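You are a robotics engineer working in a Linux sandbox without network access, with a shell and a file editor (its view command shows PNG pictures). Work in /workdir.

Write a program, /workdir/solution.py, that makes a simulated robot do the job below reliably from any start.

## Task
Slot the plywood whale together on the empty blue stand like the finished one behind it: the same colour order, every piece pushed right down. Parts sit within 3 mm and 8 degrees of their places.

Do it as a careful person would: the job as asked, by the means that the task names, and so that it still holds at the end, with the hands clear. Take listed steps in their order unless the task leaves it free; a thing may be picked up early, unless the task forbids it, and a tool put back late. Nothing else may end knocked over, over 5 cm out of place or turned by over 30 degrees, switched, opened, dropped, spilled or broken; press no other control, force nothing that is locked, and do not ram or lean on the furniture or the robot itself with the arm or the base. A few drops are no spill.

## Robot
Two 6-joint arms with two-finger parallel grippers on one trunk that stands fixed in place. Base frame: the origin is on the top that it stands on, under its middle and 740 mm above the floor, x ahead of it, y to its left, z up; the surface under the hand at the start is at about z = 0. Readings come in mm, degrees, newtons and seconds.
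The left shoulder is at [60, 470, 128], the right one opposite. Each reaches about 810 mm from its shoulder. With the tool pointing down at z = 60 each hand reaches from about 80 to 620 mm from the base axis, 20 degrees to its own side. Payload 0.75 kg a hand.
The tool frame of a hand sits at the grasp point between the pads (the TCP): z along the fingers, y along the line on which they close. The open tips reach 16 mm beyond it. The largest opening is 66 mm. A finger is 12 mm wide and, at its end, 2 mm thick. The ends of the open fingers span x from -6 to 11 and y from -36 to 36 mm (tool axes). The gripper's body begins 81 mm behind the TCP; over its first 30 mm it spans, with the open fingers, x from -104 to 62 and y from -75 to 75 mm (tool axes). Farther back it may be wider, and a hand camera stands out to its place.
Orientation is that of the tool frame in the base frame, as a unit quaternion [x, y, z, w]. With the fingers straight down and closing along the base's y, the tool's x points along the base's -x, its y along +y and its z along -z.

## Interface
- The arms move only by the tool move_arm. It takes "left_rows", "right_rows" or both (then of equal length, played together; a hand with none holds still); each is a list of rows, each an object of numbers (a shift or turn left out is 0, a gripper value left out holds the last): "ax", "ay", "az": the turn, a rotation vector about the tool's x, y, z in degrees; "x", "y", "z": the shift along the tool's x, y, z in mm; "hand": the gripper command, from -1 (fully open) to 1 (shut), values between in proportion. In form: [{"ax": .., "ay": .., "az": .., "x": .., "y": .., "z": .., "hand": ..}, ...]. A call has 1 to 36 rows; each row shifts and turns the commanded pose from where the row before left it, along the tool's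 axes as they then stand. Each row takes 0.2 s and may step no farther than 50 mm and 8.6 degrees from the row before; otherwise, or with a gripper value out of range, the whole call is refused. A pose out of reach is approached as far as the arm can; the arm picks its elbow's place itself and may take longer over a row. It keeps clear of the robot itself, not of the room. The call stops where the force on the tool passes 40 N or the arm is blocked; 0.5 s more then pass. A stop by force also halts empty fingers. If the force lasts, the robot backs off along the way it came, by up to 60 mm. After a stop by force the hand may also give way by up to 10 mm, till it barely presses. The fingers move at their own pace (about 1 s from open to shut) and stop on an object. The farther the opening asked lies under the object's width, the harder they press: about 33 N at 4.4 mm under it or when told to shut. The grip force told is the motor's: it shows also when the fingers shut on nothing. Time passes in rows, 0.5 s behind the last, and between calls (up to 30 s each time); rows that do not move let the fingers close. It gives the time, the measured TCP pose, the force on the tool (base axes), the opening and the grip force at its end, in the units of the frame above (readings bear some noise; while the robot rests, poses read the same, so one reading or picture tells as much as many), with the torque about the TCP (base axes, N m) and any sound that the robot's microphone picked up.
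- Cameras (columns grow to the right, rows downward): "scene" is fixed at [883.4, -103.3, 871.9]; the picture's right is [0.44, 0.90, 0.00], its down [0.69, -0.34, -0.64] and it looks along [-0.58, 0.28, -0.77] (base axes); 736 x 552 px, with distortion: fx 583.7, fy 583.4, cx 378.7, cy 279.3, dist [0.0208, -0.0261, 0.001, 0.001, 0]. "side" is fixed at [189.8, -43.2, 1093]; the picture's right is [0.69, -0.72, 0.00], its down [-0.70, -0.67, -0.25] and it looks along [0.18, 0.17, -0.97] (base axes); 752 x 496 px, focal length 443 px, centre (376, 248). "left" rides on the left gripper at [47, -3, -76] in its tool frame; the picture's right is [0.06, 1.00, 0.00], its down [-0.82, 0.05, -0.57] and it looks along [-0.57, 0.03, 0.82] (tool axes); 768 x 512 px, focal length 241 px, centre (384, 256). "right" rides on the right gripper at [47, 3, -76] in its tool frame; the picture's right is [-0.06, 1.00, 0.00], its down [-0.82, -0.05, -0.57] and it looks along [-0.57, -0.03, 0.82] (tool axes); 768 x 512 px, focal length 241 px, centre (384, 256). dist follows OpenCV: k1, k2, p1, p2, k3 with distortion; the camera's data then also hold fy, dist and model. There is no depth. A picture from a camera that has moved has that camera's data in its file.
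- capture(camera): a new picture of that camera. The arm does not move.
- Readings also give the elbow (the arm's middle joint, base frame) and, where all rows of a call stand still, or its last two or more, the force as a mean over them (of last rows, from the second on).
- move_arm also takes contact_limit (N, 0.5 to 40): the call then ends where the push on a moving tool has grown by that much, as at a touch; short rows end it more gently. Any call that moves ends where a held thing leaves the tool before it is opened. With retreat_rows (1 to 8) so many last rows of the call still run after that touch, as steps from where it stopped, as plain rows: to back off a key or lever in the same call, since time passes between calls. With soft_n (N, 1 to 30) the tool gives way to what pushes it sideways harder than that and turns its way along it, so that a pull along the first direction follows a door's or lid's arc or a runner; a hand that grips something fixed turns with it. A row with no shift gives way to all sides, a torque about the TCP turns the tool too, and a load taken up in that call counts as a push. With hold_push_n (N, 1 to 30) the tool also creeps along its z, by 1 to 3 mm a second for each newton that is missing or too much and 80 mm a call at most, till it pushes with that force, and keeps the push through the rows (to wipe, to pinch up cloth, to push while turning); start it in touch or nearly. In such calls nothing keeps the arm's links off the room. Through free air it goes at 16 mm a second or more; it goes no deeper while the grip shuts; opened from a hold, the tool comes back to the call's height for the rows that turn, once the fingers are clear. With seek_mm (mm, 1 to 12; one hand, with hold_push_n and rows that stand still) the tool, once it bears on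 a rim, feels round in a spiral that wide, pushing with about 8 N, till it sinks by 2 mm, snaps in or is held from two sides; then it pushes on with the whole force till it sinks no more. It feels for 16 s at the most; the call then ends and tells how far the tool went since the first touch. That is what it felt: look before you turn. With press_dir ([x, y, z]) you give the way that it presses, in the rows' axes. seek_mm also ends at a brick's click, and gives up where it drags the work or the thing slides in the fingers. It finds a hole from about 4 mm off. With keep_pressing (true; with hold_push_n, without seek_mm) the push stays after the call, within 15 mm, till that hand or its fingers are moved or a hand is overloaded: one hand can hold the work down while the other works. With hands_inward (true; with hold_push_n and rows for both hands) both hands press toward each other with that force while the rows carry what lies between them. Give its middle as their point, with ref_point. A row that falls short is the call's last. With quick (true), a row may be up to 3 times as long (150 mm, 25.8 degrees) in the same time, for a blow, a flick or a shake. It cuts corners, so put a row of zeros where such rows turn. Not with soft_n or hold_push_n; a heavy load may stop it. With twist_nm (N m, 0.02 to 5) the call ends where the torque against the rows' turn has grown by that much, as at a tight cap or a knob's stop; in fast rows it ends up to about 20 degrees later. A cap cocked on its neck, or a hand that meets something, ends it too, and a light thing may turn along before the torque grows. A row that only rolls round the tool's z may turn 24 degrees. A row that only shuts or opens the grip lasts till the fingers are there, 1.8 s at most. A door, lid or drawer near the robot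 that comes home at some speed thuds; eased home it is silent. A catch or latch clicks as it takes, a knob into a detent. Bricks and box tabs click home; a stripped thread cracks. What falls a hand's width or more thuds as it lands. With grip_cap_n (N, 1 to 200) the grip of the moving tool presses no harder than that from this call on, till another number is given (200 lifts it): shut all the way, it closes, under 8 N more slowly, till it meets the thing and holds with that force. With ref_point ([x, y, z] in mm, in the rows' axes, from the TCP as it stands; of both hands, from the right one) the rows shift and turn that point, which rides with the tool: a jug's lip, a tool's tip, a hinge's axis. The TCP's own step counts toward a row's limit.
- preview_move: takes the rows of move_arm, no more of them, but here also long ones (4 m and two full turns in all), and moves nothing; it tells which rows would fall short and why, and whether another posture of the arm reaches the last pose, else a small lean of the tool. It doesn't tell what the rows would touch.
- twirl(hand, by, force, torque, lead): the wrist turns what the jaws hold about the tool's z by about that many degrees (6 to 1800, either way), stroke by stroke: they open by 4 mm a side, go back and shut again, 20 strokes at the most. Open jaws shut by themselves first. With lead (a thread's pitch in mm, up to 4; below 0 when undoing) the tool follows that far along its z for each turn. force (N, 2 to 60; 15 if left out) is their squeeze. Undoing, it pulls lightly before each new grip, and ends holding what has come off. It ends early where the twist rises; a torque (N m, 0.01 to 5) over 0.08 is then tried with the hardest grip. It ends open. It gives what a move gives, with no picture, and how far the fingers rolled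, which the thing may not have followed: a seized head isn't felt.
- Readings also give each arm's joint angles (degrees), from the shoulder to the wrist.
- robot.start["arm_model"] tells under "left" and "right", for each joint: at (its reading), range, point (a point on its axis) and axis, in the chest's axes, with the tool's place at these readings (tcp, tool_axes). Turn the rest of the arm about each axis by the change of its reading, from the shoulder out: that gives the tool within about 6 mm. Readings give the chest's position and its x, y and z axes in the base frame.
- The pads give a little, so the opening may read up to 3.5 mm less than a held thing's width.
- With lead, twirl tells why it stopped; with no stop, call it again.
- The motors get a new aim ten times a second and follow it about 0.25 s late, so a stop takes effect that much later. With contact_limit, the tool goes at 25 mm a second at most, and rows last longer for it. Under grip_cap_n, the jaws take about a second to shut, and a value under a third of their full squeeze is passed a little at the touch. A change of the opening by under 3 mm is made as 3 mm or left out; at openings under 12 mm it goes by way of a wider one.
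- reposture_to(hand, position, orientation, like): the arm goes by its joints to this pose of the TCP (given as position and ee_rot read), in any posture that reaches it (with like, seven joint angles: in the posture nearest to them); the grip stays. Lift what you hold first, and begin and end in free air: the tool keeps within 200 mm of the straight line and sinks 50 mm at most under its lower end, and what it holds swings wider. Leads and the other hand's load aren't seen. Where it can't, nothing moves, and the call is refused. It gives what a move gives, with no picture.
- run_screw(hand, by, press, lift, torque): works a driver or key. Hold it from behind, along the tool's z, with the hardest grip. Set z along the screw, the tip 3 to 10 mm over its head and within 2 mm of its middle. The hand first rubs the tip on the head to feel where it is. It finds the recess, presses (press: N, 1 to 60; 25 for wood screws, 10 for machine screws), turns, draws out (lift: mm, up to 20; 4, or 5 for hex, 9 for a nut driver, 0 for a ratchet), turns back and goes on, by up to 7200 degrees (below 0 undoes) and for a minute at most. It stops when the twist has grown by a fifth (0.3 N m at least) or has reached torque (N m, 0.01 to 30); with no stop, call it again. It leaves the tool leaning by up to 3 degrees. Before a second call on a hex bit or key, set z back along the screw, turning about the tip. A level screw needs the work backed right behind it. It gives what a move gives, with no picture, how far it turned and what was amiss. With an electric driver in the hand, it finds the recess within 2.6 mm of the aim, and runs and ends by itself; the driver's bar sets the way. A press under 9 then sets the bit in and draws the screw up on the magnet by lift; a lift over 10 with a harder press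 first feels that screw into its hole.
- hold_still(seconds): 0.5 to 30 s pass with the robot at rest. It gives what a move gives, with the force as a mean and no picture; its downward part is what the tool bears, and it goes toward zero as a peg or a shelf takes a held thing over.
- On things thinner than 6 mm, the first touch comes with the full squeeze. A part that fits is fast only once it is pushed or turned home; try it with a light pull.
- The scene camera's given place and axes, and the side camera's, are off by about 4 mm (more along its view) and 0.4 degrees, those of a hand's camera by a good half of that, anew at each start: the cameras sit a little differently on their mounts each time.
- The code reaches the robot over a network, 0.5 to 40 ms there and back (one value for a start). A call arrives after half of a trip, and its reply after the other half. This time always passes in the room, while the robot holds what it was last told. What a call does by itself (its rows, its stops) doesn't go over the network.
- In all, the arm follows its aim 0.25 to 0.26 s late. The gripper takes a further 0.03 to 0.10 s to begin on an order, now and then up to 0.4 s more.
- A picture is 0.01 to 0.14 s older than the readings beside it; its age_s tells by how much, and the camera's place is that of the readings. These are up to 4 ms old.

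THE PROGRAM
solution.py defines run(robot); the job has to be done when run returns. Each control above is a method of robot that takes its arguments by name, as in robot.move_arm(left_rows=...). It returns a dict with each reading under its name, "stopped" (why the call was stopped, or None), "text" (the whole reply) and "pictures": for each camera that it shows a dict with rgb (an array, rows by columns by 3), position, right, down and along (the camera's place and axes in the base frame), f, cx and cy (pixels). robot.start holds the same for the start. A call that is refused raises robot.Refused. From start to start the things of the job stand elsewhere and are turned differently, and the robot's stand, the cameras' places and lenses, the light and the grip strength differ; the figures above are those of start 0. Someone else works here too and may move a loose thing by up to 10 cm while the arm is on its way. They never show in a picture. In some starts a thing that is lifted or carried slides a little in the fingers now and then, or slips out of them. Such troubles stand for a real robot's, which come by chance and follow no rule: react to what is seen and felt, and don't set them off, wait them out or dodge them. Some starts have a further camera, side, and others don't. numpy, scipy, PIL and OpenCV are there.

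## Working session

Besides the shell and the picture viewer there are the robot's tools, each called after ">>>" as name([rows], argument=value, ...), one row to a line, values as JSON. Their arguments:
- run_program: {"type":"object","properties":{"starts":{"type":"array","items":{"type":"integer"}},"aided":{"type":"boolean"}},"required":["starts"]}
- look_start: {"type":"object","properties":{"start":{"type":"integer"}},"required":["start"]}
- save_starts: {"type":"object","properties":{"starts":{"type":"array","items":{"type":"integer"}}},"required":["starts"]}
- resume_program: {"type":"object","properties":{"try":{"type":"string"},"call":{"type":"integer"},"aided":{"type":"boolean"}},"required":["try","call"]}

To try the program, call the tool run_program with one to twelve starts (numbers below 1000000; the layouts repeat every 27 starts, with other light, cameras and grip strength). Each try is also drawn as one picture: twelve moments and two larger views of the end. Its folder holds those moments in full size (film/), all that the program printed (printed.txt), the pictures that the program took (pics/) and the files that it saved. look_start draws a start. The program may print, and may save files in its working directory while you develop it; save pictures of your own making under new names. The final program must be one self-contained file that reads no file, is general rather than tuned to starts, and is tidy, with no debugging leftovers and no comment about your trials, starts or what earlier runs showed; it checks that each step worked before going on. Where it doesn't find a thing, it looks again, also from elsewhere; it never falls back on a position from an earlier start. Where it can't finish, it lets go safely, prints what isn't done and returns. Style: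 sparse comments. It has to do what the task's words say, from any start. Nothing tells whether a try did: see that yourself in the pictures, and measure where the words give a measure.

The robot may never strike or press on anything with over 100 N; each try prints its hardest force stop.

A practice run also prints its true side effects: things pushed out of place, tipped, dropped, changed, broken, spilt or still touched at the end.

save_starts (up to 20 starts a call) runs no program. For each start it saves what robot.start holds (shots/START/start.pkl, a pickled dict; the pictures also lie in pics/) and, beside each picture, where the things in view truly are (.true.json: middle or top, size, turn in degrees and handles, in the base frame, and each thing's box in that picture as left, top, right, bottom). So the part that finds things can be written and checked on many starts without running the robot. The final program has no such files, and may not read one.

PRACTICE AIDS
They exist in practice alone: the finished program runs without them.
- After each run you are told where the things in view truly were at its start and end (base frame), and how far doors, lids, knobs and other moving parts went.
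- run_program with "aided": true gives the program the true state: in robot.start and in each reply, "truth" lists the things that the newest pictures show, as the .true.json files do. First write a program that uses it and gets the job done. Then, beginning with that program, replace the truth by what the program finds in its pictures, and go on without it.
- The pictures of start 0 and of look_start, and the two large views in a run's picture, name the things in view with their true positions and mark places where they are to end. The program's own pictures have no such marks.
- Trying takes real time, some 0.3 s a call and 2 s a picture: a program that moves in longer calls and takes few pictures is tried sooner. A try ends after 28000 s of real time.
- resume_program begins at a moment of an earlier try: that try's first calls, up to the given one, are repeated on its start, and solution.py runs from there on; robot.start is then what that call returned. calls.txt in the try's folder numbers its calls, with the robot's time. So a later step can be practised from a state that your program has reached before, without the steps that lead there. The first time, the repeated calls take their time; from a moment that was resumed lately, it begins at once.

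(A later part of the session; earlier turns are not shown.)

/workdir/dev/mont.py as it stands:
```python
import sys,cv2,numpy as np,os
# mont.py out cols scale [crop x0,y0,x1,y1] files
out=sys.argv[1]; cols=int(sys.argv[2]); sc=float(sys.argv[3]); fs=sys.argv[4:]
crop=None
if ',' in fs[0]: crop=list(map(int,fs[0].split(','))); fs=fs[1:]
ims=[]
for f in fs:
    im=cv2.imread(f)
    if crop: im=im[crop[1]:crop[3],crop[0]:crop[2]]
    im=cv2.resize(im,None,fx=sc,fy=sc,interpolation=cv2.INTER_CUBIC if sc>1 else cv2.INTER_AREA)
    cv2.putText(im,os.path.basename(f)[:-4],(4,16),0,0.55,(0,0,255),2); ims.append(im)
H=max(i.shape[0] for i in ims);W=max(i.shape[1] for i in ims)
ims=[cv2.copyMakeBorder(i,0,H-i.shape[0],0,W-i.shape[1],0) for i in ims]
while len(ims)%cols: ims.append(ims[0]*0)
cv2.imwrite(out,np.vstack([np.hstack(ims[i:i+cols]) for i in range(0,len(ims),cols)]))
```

View /workdir/dev/a.png

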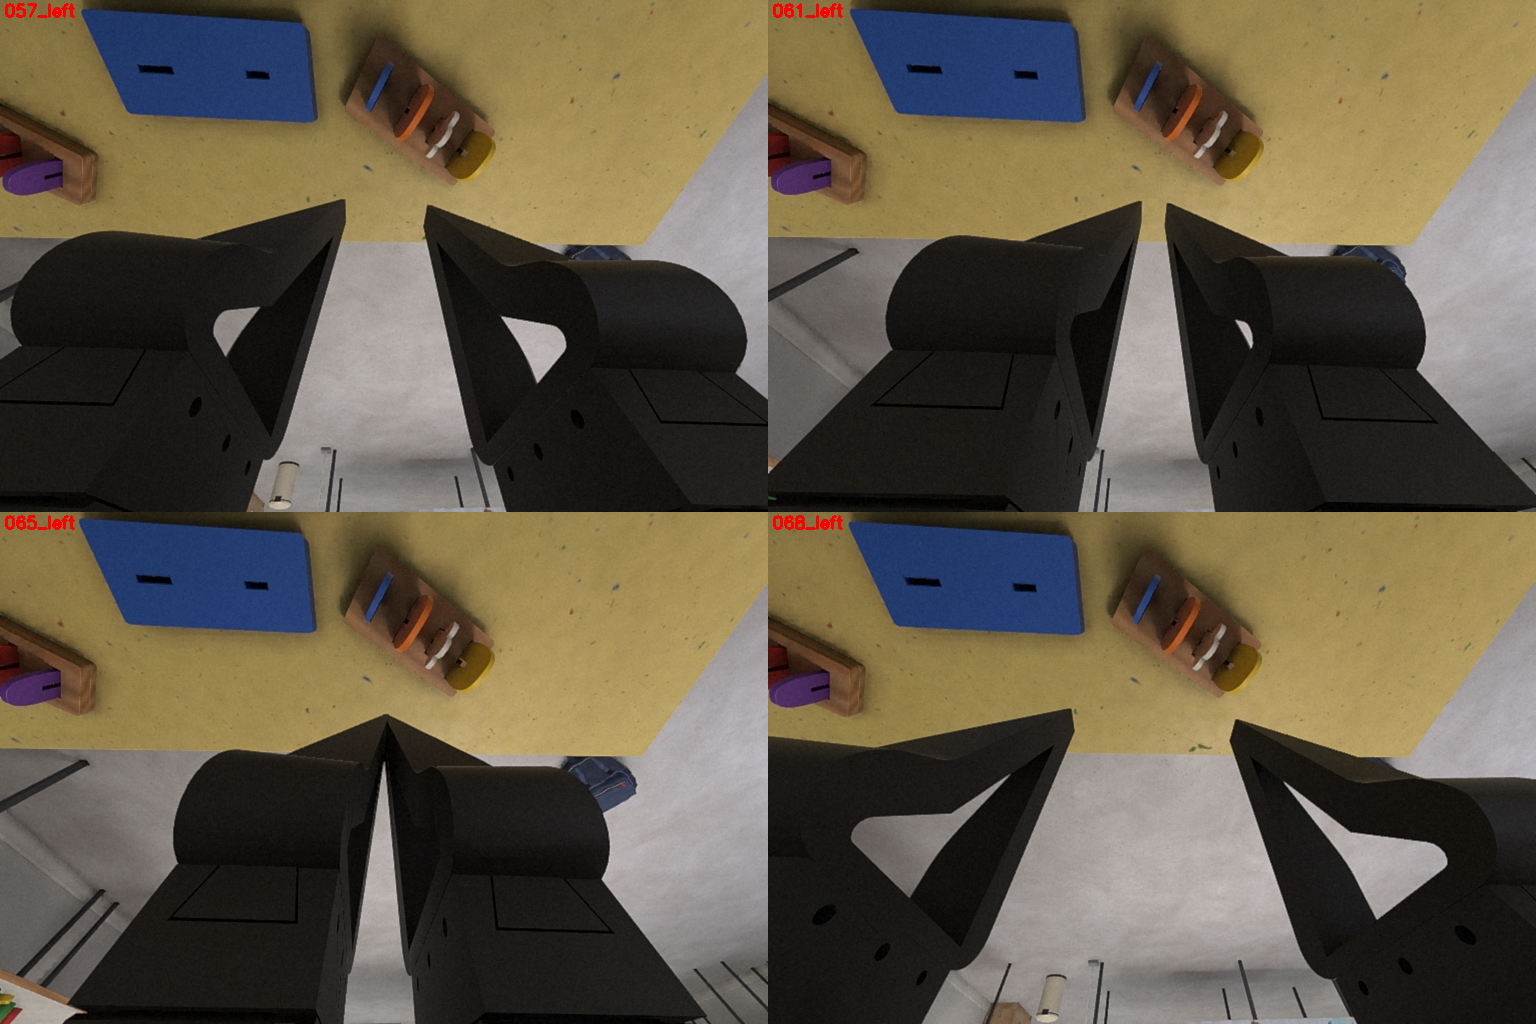

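```bash
cd /workdir; cat > dev/lib0.py <<'E'
import numpy as np, pickle, time
from scipy.spatial.transform import Rotation as Rot

def frame(p=(0,0,0), R=np.eye(3)):
    T=np.eye(4); T[:3,:3]=R; T[:3,3]=p; return T
def rot(axis,deg): return Rot.from_euler(axis,deg,degrees=True).as_matrix()
def inv(T): return frame(-T[:3,:3].T@T[:3,3],T[:3,:3].T)
DOWN=rot('y',180)
def tool(p,yaw=0,tilt=0):
    return frame(p,rot('z',yaw)@rot('y',-tilt)@DOWN)
def reading(r,h): return frame(r[h+'_position'],Rot.from_quat(r[h+'_ee_rot']).as_matrix())
class Rig:
    def __init__(s,robot):
        s.robot=robot; s.r=robot.start; s.log=[]
        s.cmd={h:reading(s.r,h) for h in ('left','right')}
    def rows(s,h,T,step=35,turn=7):
        A=s.cmd[h]; v=Rot.from_matrix(A[:3,:3].T@T[:3,:3]).as_rotvec()
        n=int(max(1,np.ceil(np.linalg.norm(T[:3,3]-A[:3,3])/step),np.ceil(np.degrees(np.linalg.norm(v))/turn)))
        rows=[];P=A
        for i in range(1,n+1):
            Q=frame(A[:3,3]+(T[:3,3]-A[:3,3])*i/n,A[:3,:3]@Rot.from_rotvec(v*i/n).as_matrix())
            D=inv(P)@Q;a=Rot.from_matrix(D[:3,:3]).as_rotvec(degrees=True)
            rows.append(dict(zip(('x','y','z','ax','ay','az'),map(float,[*D[:3,3],*a]))));P=Q
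        return rows
    def go(s,h,T,step=35,turn=7,**k):
        rows=s.rows(h,T,step,turn)+[{}]
        for i in range(0,len(rows),36):
            s.r=s.robot.move_arm(**{h+'_rows':rows[i:i+36]},**k)
        s.cmd[h]=T.copy()
        E=inv(T)@reading(s.r,h)
        print(h,'go',np.round(T[:3,3]),'err',np.round(E[:3,3],1),np.round(Rot.from_matrix(E[:3,:3]).as_rotvec(degrees=True),1),s.r[h+'_ft_force'],s.r[h+'_joint angles'],s.r['stopped'])
        s.log.append(('go',h,T.copy(),{k:v for k,v in s.r.items() if k!='pictures'}))
    def grip(s,h,gap):
        s.r=s.robot.move_arm(**{h+'_rows':[{'hand':float(np.clip(1-gap/33,-1,1))}]})
    def shot(s,c):
        r=s.robot.capture(camera=c); p=r['pictures'][c]
        s.log.append(('shot',c,p,{k:v for k,v in s.r.items() if k!='pictures'},r.get('truth'),{h:T.copy() for h,T in s.cmd.items()}))
        return p
    def save(s): pickle.dump((s.robot.start,s.log),open('log.pkl','wb'))
E
cat > dev/exp1.py <<'E'
def run(robot):
    g=Rig(robot)
    T={t['name']:t for t in robot.start['truth']}
    # start 2: stand 153,9 ; body 300,-23 yaw -80 ; model 391,308
    g.go('left',tool((330,300,300)))
    g.go('right',tool((300,-207,260)))
    h='right'
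    for p,yaw,tilt in [((300,-23,240),0,0),((230,-23,200),10,0),((190,-30,150),10,25),((190,-30,110),10,50),((215,-90,110),10,50),((215,40,110),10,50),((190,-30,220),10,20),
                       ((153,0,220),0,0),((170,0,140),0,0),((170,-40,70),0,0),((170,40,70),0,0),((170,0,200),0,0),((170,0,200),60,0),((170,0,200),90,0),((200,-100,230),90,20),
                       ((220,-300,230),10,0),((220,-300,160),10,0),((230,-230,190),-80,20),((220,-300,250),0,0)]:
        g.go(h,tool(p,yaw,tilt)); g.shot(h)
    g.go('right',tool((350,-300,280)))
    h='left'
    for p,yaw,tilt in [((380,290,290),40,0),((330,240,230),42,25),((310,220,170),42,45),((250,200,250),0,0),((170,265,230),30,0),((170,265,160),30,0),((200,170,170),120,25),((200,100,240),0,0),((170,0,200),0,0),((170,0,200),-90,0),((300,0,260),-80,0),((300,0,260),0,0)]:
        g.go(h,tool(p,yaw,tilt)); g.shot(h)
    g.go('left',tool((330,400,320)))
    g.shot('scene'); g.shot('side')
    g.save()
E
cat dev/lib0.py dev/exp1.py > solution.py
```

```text
(no output)
```

>>> run_program(starts=[2], aided=true)

```text
start 2: the program ran to its end; ended at 72 s after 68 calls; force stops 0; side effects: none; picture: runs/005_start2/film.png
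truly, at the start (base frame, mm): blue whale stand middle [153.0, 9.0, 12.0], turned -92.0 degrees; whale body middle [300.0, -23.0, 78.0], turned -80.0 degrees; red whale rib middle [165.0, 247.0, 61.0], turned -59.0 degrees; orange whale rib middle [206.0, -283.0, 60.0], turned -76.0 degrees; yellow whale rib middle [226.0, -365.0, 58.0], turned -76.0 degrees; green whale rib middle [121.0, 319.0, 54.0], turned -59.0 degrees; blue whale rib middle [196.0, -242.0, 48.0], turned -76.0 degrees; purple whale rib middle [186.0, 211.0, 43.0], turned -59.0 degrees; whale tail middle [143.0, 283.0, 43.0], turned -59.0 degrees; whale spout middle [216.0, -324.0, 43.0], turned -76.0 degrees; grooved rail middle [297.0, -7.0, 11.0], turned -80.0 degrees; grooved block middle [211.0, -304.0, 11.0], turned -76.0 degrees; finished whale model middle [391.0, 308.0, 92.0], turned -48.0 degrees; grooved block middle [154.0, 265.0, 11.0], turned -59.0 degrees
truly, at the end (base frame, mm): blue whale stand middle [153.0, 9.0, 12.0], turned -92.0 degrees; whale body middle [300.0, -23.0, 78.0], turned -80.0 degrees; red whale rib middle [165.0, 247.0, 61.0], turned -59.0 degrees; orange whale rib middle [206.0, -283.0, 60.0], turned -76.0 degrees; yellow whale rib middle [226.0, -365.0, 58.0], turned -76.0 degrees; green whale rib middle [121.0, 319.0, 54.0], turned -59.0 degrees; blue whale rib middle [196.0, -242.0, 48.0], turned -76.0 degrees; purple whale rib middle [186.0, 211.0, 43.0], turned -59.0 degrees; whale tail middle [143.0, 283.0, 43.0], turned -59.0 degrees; whale spout middle [216.0, -324.0, 43.0], turned -76.0 degrees; finished whale model middle [391.0, 308.0, 92.0], turned -48.0 degrees; grooved block middle [211.0, -304.0, 11.0], turned -76.0 degrees; grooved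 block middle [154.0, 265.0, 11.0], turned -59.0 degrees; grooved rail middle [297.0, -7.0, 11.0], turned -80.0 degrees
 [0.6, 5.0, -1.5] [77.2, 27.1, 0.0, 58.6, -0.7, 95.5, -12.9] None
right go [ 200. -100.  230.] err [ 0.3 -0.9  5.4] [0.2 1.  0.1] [2.6, 7.2, 3.1] [65.5, -4.2, 0.0, 97.6, 8.1, 69.3, -26.2] None
right go [ 220. -300.  230.] err [-0.8  2.5 -0.7] [-0.1 -0.2 -0.6] [1.8, 2.0, 0.6] [47.1, -23.5, 0.0, 112.9, 0.0, 90.5, 36.6] None
right go [ 220. -300.  160.] err [-0.1  1.5 -5.1] [-0.4 -0.7 -0.1] [0.4, 0.4, 4.4] [47.0, -22.8, 0.0, 124.9, 0.0, 77.2, 36.9] None
right go [ 230. -230.  190.] err [-1.6  0.3  0.2] [-0.2 -0.1  0.1] [-2.9, -6.4, -3.3] [62.7, -2.1, 0.0, 102.1, -12.2, 95.9, 143.1] None
right go [ 220. -300.  250.] err [0.  1.1 1.8] [0.5 0.1 0.3] [1.1, 2.4, -2.4] [47.1, -23.3, 0.0, 109.3, -0.2, 94.4, 47.3] None
right go [ 350. -300.  280.] err [ 0.1  1.4 -0.2] [-0.1  0.   0.1] [-6.5, -3.2, -5.1] [30.5, -3.6, 0.0, 84.2, 0.1, 99.4, 30.6] None
left go [380. 290. 290.] err [1.9 2.7 0.6] [0.1 0.4 0.5] [-6.2, 3.6, -5.1] [29.3, 2.2, 0.0, 75.6, 0.4, 102.3, 68.9] None
left go [330. 240. 230.] err [-1.  -0.7 -3.3] [ 0.4  0.3 -0.3] [2.2, -4.2, 3.1] [54.1, -1.1, 0.0, 93.9, -24.5, 89.8, 97.0] None
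left go [310. 220. 170.] err [-2.2  0.1 -3.6] [ 0.5  0.4 -0.7] [1.6, -2.0, 2.2] [67.3, 6.0, 0.0, 104.3, -41.8, 87.8, 118.3] None
left go [250. 200. 250.] err [1.  1.3 3.4] [-0.3  0.2  0. ] [-1.2, 1.9, -3.9] [54.9, -5.6, 0.0, 92.9, 0.1, 93.1, 54.8] None
left go [170. 265. 230.] err [ 0.3 -1.9  0.4] [ 0.  -0.1  0.1] [3.4, -5.0, 3.5] [61.9, -23.6, 0.0, 113.1, -0.1, 90.4, 91.8] None
left go [170. 265. 160.] err [ 1.9 -0.2 -4.2] [ 0.8 -0.2  0.2] [0.7, -0.6, 4.2] [62.4, -23.2, 0.0, 125.4, -0.1, 77.0, 92.2] None
left go [200. 170. 170.] err [-10.1  -3.5   5.2] [2.2 1.9 9. ] [-4.0, 7.0, -2.7] [64.7, 8.7, 0.0, 93.3, -0.3, 101.0, 175.2] None
left go [200. 100. 240.] err [12.  14.4  4.3] [1.5 1.  8.4] [0.2, -0.7, -4.0] [69.4, 3.0, 0.0, 85.0, 1.6, 91.2, 61.0] None
left go [170.   0. 200.] err [25.1 19.9 -7.4] [2.4 0.5 8.7] [-1.9, 9.6, -5.0] [78.8, 18.2, 0.0, 69.4, 1.1, 90.2, 70.2] None
left go [170.   0. 200.] err [ 19.4 -25.8  -8.1] [ 0.5 -2.4  8.1] [-1.5, 7.5, -3.9] [78.9, 18.4, 0.0, 69.0, 1.1, 90.4, -19.2] None
left go [300.   0. 260.] err [  9.  -30.9  -1.7] [ 1.2 -2.   8.9] [-2.5, 5.8, -1.9] [65.3, 43.1, 0.0, 15.8, 2.0, 119.6, -22.7] None
left go [300.   0. 260.] err [31.2  2.2  1.5] [2.1 0.8 8.9] [2.8, -5.9, 1.8] [65.3, 43.4, 0.0, 15.9, 2.0, 119.3, 57.3] None
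left go [330. 400. 320.] err [-31.4  -4.6  21.3] [3.2 1.6 8.7] [2.8, -0.4, -0.8] [11.7, -7.1, 0.0, 84.7, 3.4, 103.8, 3.8] None
```

```bash
cd /workdir; head -16 runs/005_start2/printed.txt; ls runs/005_start2/pics/*.png | tr '\n' ' '; F=($(ls runs/005_start2/pics/*.png | grep -v 000_)); python3 dev/mont.py dev/a.png 2 1 ${F[@]:0:6};  python3 dev/mont.py dev/b.png 2 1 ${F[@]:6:6}; python3 dev/mont.py dev/c.png 3 0.83 ${F[@]:15:12}
```

```text
left go [330. 300. 300.] err [-2.8 -2.3  2.2] [ 0.3  0.1 -0.2] [6.2, -4.7, 3.9] [32.1, -5.7, 0.0, 83.2, 0.3, 102.5, 32.3] None
right go [ 300. -207.  260.] err [-2.3  1.8  2.8] [0.1 0.  0.1] [5.2, 5.4, 3.5] [47.5, 0.2, 0.0, 84.2, 0.0, 95.6, 47.6] None
right go [300. -23. 240.] err [-0.2 -0.2 -1.6] [ 0.1 -0.5 -0.1] [-7.2, -12.8, -7.7] [61.9, 36.8, 0.0, 32.0, -0.3, 111.1, 61.6] None
right go [230. -23. 200.] err [-1.1  2.4  7.1] [1.2 0.2 0.1] [5.1, 13.5, 3.4] [69.4, 26.1, 0.0, 59.8, -0.4, 95.2, 59.4] None
right go [190. -30. 150.] err [2.7 0.5 6.2] [ 1.4  0.2 -0.6] [-0.6, 10.9, 1.1] [83.8, 16.5, 0.0, 87.8, -25.6, 71.5, 80.7] None
right go [190. -30. 110.] err [-4.5  1.3 -0.4] [ 0.  -0.4  0.3] [1.0, 0.3, 3.0] [92.6, 19.3, 0.0, 100.7, -56.6, 66.1, 110.4] None
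right go [215. -90. 110.] err [3.1 0.2 3.3] [ 0.9 -0.4 -0.6] [-0.6, 7.3, -1.2] [89.4, 11.0, 0.0, 115.5, -60.0, 61.3, 113.9] None
right go [215.  40. 110.] err [-1.  -1.3  1.1] [ 0.4 -0.5 -0.2] [-0.3, -8.6, 0.1] [89.4, 31.3, 0.0, 81.5, -54.9, 68.2, 101.6] None
right go [190. -30. 220.] err [5.4 1.6 9.6] [ 1.5  0.  -0.8] [-0.6, 0.0, -4.3] [82.2, 15.8, 0.0, 74.9, -19.6, 84.8, 72.7] None
right go [153.   0. 220.] err [1.3 0.1 0.5] [ 0.3 -0.8 -0.2] [-2.4, -11.9, -5.7] [79.3, 25.5, 0.0, 55.6, -0.8, 99.1, 78.9] None
right go [170.   0. 140.] err [-0.6  0.2 -3.4] [ 0.  -0.8  0.2] [0.0, 2.4, 3.7] [77.1, 25.7, 0.0, 70.0, -0.7, 84.1, 77.3] None
right go [170. -40.  70.] err [-0.4 -0.4  6.4] [ 1.3 -0.3  0.1] [1.8, 10.0, -1.1] [75.9, 22.9, 0.0, 90.2, -0.7, 68.0, 76.3] None
right go [170.  40.  70.] err [-2.2 -1.4  0.7] [ 0.5 -0.7  0.1] [-2.1, -11.2, -0.9] [77.8, 37.1, 0.0, 64.9, -0.7, 78.3, 78.0] None
right go [170.   0. 200.] err [ 2.8  1.8 12.5] [ 1.8 -0.3  0.1] [-0.2, 0.8, -3.7] [77.5, 27.3, 0.0, 59.0, -0.7, 95.5, 77.5] None
right go [170.   0. 200.] err [-1.8  1.5  9.6] [1.  1.  0.1] [1.1, 7.8, -0.2] [77.2, 27.2, 0.0, 58.6, -0.7, 95.5, 17.2] None
right go [170.   0. 200.] err [-2.2  0.4  9.3] [ 0.4  1.4 -0. ] [0.6, 5.0, -1.5] [77.2, 27.1, 0.0, 58.6, -0.7, 95.5, -12.9] None
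runs/005_start2/pics/000_left.png runs/005_start2/pics/000_right.png runs/005_start2/pics/000_scene.png runs/005_start2/pics/000_side.png runs/005_start2/pics/005_right.png runs/005_start2/pics/007_right.png runs/005_start2/pics/009_right.png runs/005_start2/pics/011_right.png runs/005_start2/pics/014_right.png runs/005_start2/pics/016_right.png runs/005_start2/pics/018_right.png runs/005_start2/pics/020_right.png runs/005_start2/pics/023_right.png runs/005_start2/pics/025_right.png runs/005_start2/pics/027_right.png runs/005_start2/pics/029_right.png runs/005_start2/pics/032_right.png runs/005_start2/pics/034_right.png runs/005_start2/pics/036_right.png runs/005_start2/pics/039_right.png runs/005_start2/pics/041_right.png runs/005_start2/pics/043_right.png runs/005_start2/pics/046_right.png runs/005_start2/pics/049_left.png runs/005_start2/pics/052_left.png runs/005_start2/pics/054_left.png runs/005_start2/pics/056_left.png runs/005_start2/pics/059_left.png runs/005_start2/pics/061_left.png runs/005_start2/pics/063_left.png runs/005_start2/pics/066_left.png runs/005_start2/pics/068_left.png runs/005_start2/pics/070_left.png runs/005_start2/pics/073_left.png runs/005_start2/pics/075_left.png runs/005_start2/pics/078_scene.png runs/005_start2/pics/079_side.png 
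```

View /workdir/dev/a.png

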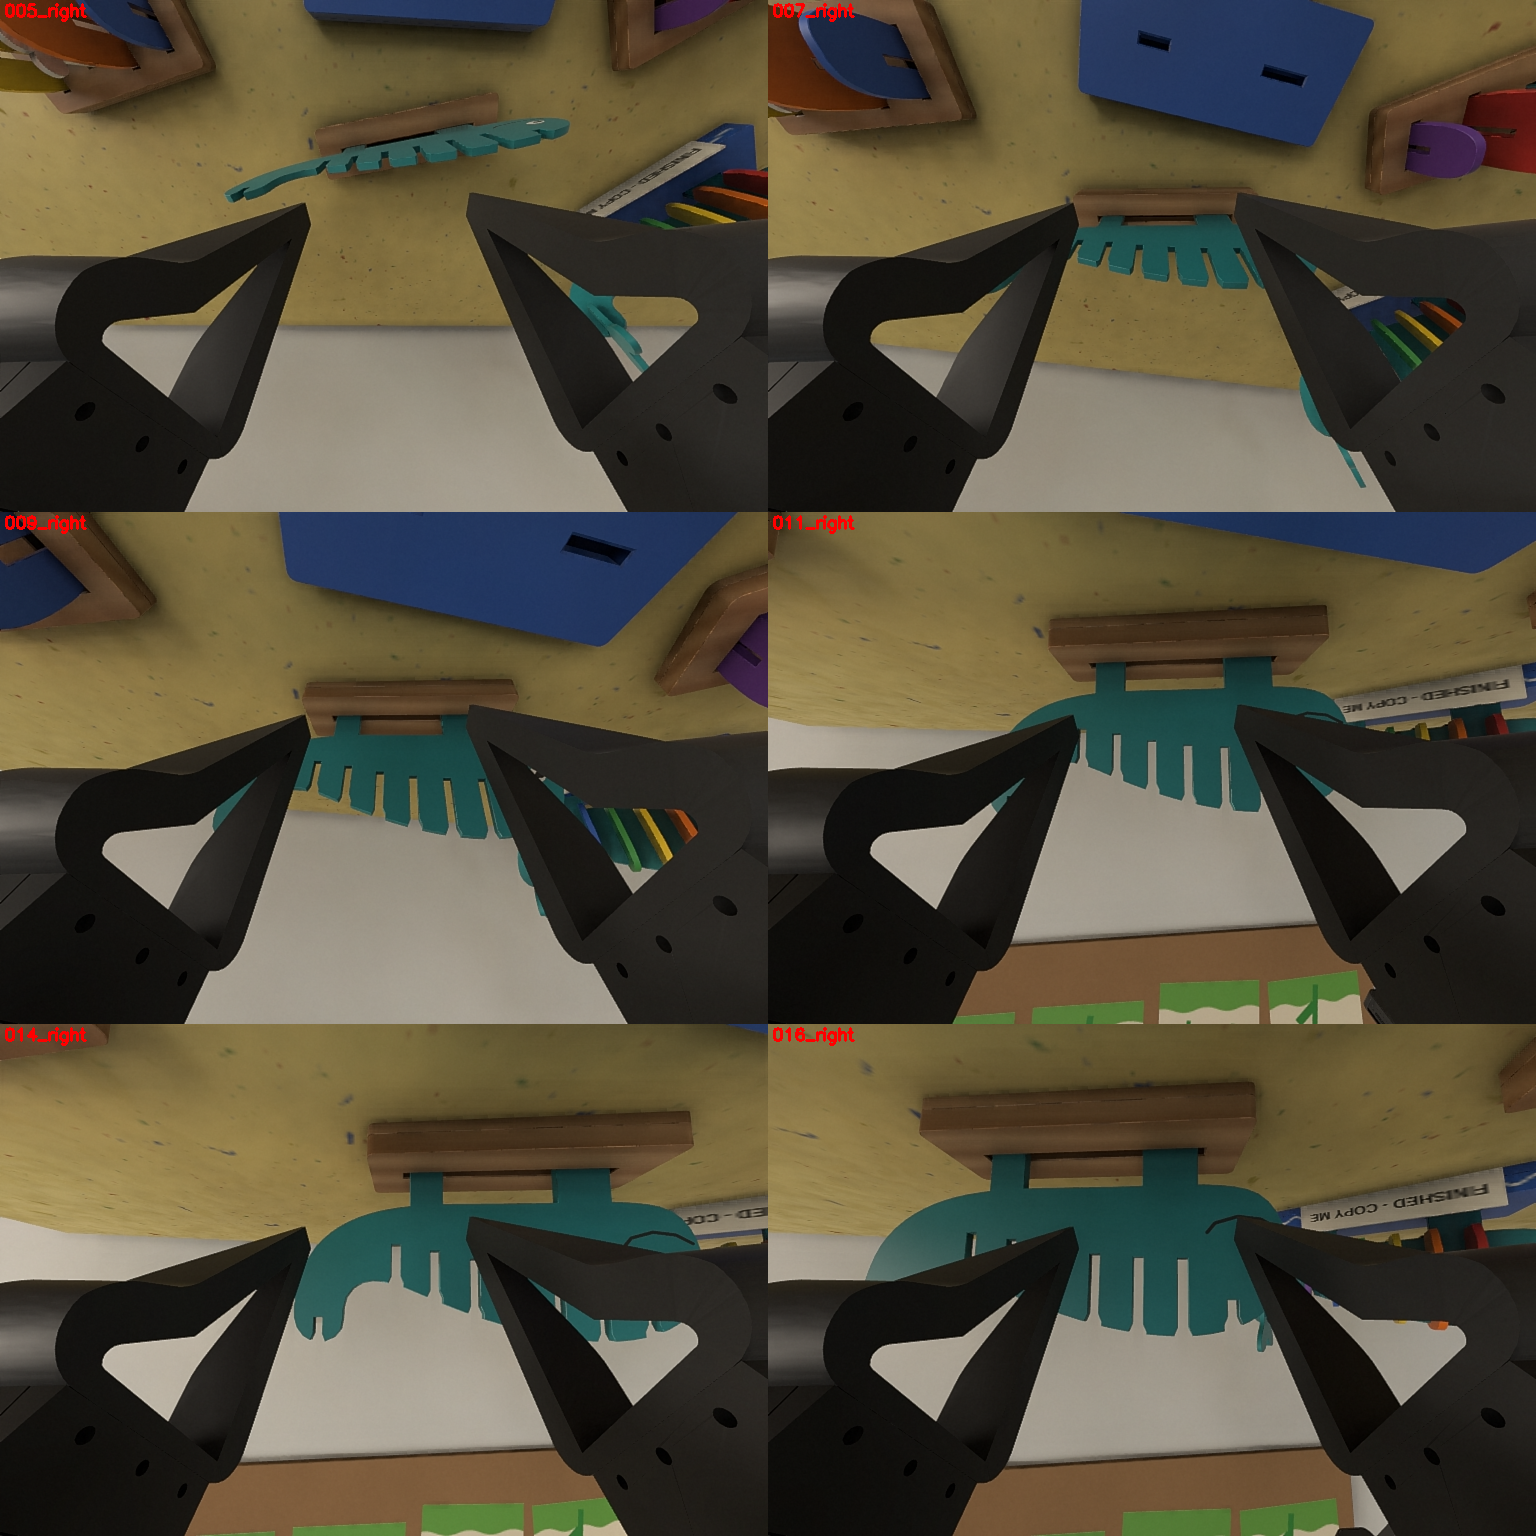

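View /workdir/dev/b.png

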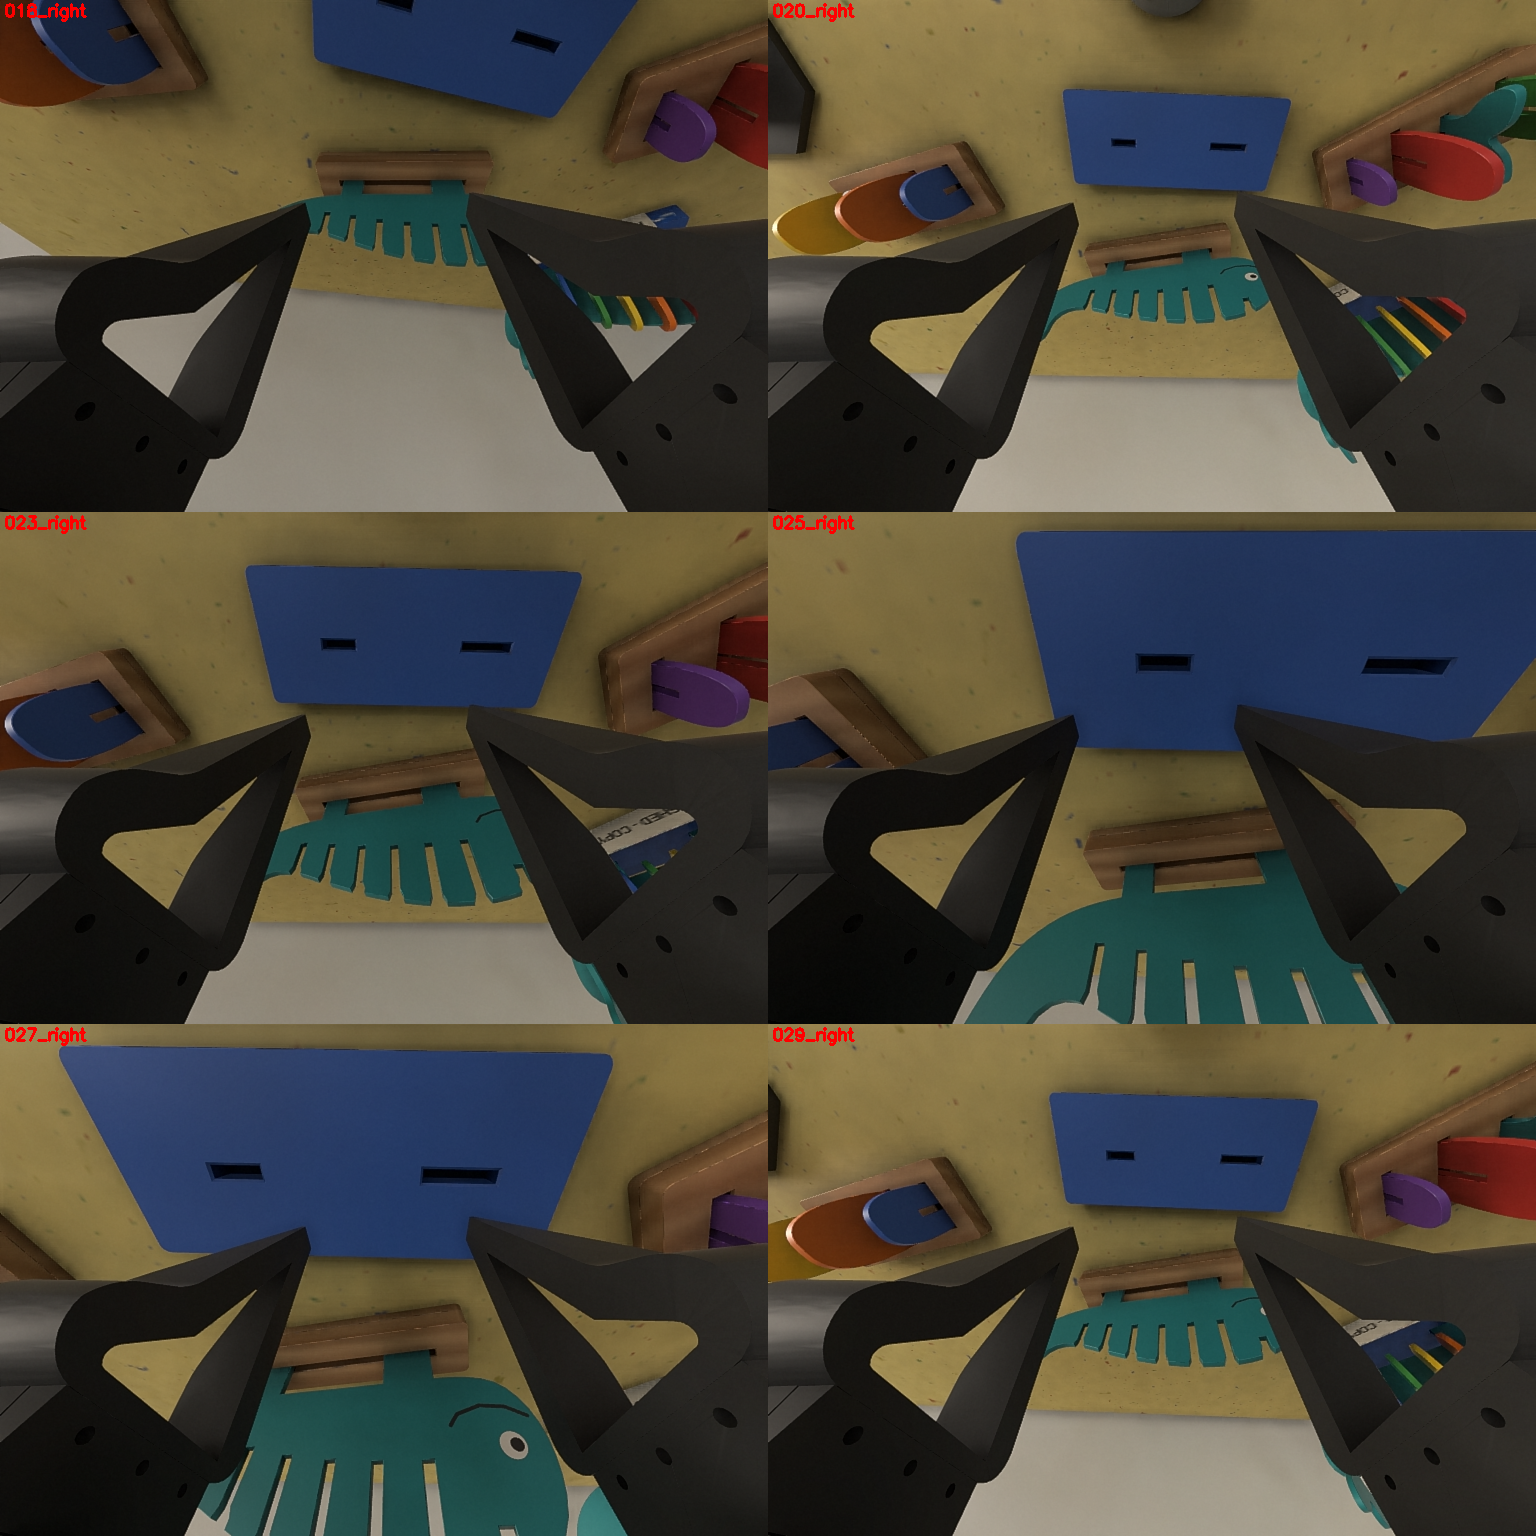

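View /workdir/dev/c.png

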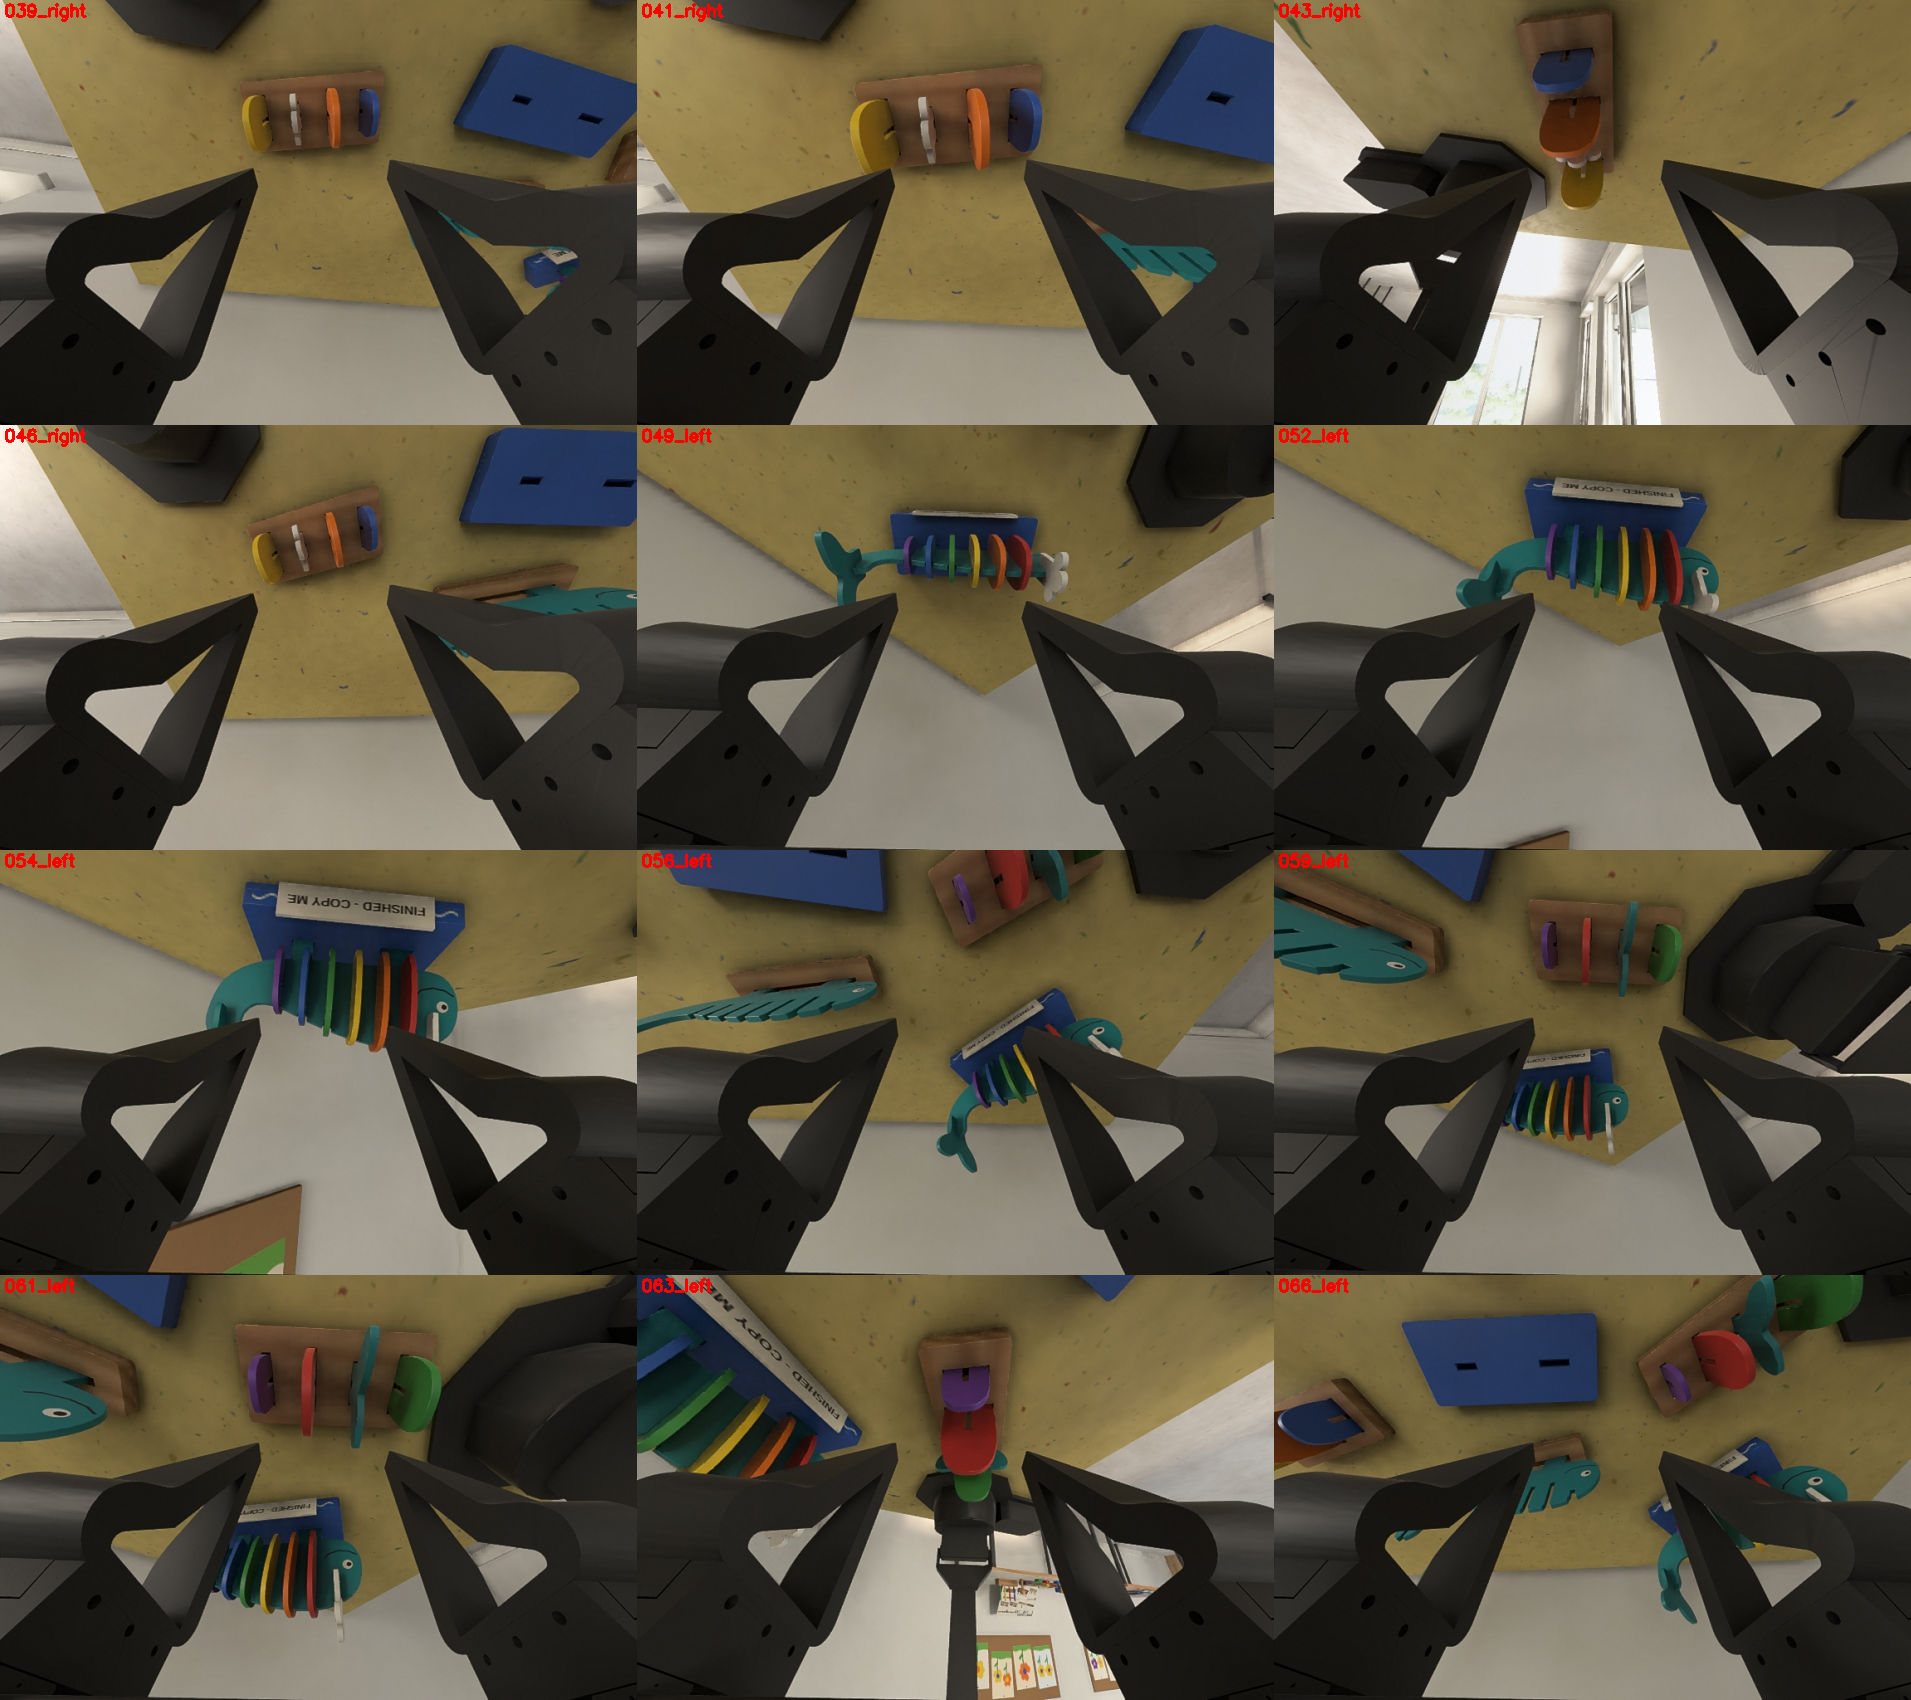

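```bash
cd /workdir; cat > dev/zoom.py <<'E'
import sys,cv2,numpy as np
# zoom.py out scale file:x0,y0,x1,y1 ...
sc=int(sys.argv[2]); ims=[]
for a in sys.argv[3:]:
    f,c=a.split(':'); c=list(map(int,c.split(',')))
    im=cv2.imread(f)[c[1]:c[3],c[0]:c[2]]
    im=(255*(im/255.)**0.75).astype('uint8')
    im=cv2.resize(im,None,fx=sc,fy=sc,interpolation=cv2.INTER_CUBIC)
    for x in range((c[0]//20+1)*20,c[2],20): X=int((x-c[0]+.5)*sc); cv2.line(im,(X,0),(X,8),(0,0,255)); cv2.putText(im,str(x),(X-12,20),0,.4,(0,0,255))
    for y in range((c[1]//20+1)*20,c[3],20): Y=int((y-c[1]+.5)*sc); cv2.line(im,(0,Y),(8,Y),(0,0,255)); cv2.putText(im,str(y),(10,Y+4),0,.4,(0,0,255))
    ims.append(im)
W=max(i.shape[1] for i in ims)
cv2.imwrite(sys.argv[1],np.vstack([cv2.copyMakeBorder(i,0,4,0,W-i.shape[1],0) for i in ims]))
E
P=runs/005_start2/pics; python3 dev/zoom.py dev/a.png 6 $P/016_right.png:300,220,520,330 $P/027_right.png:405,130,520,175 $P/014_right.png:285,270,505,325
```

```text
(no output)
```

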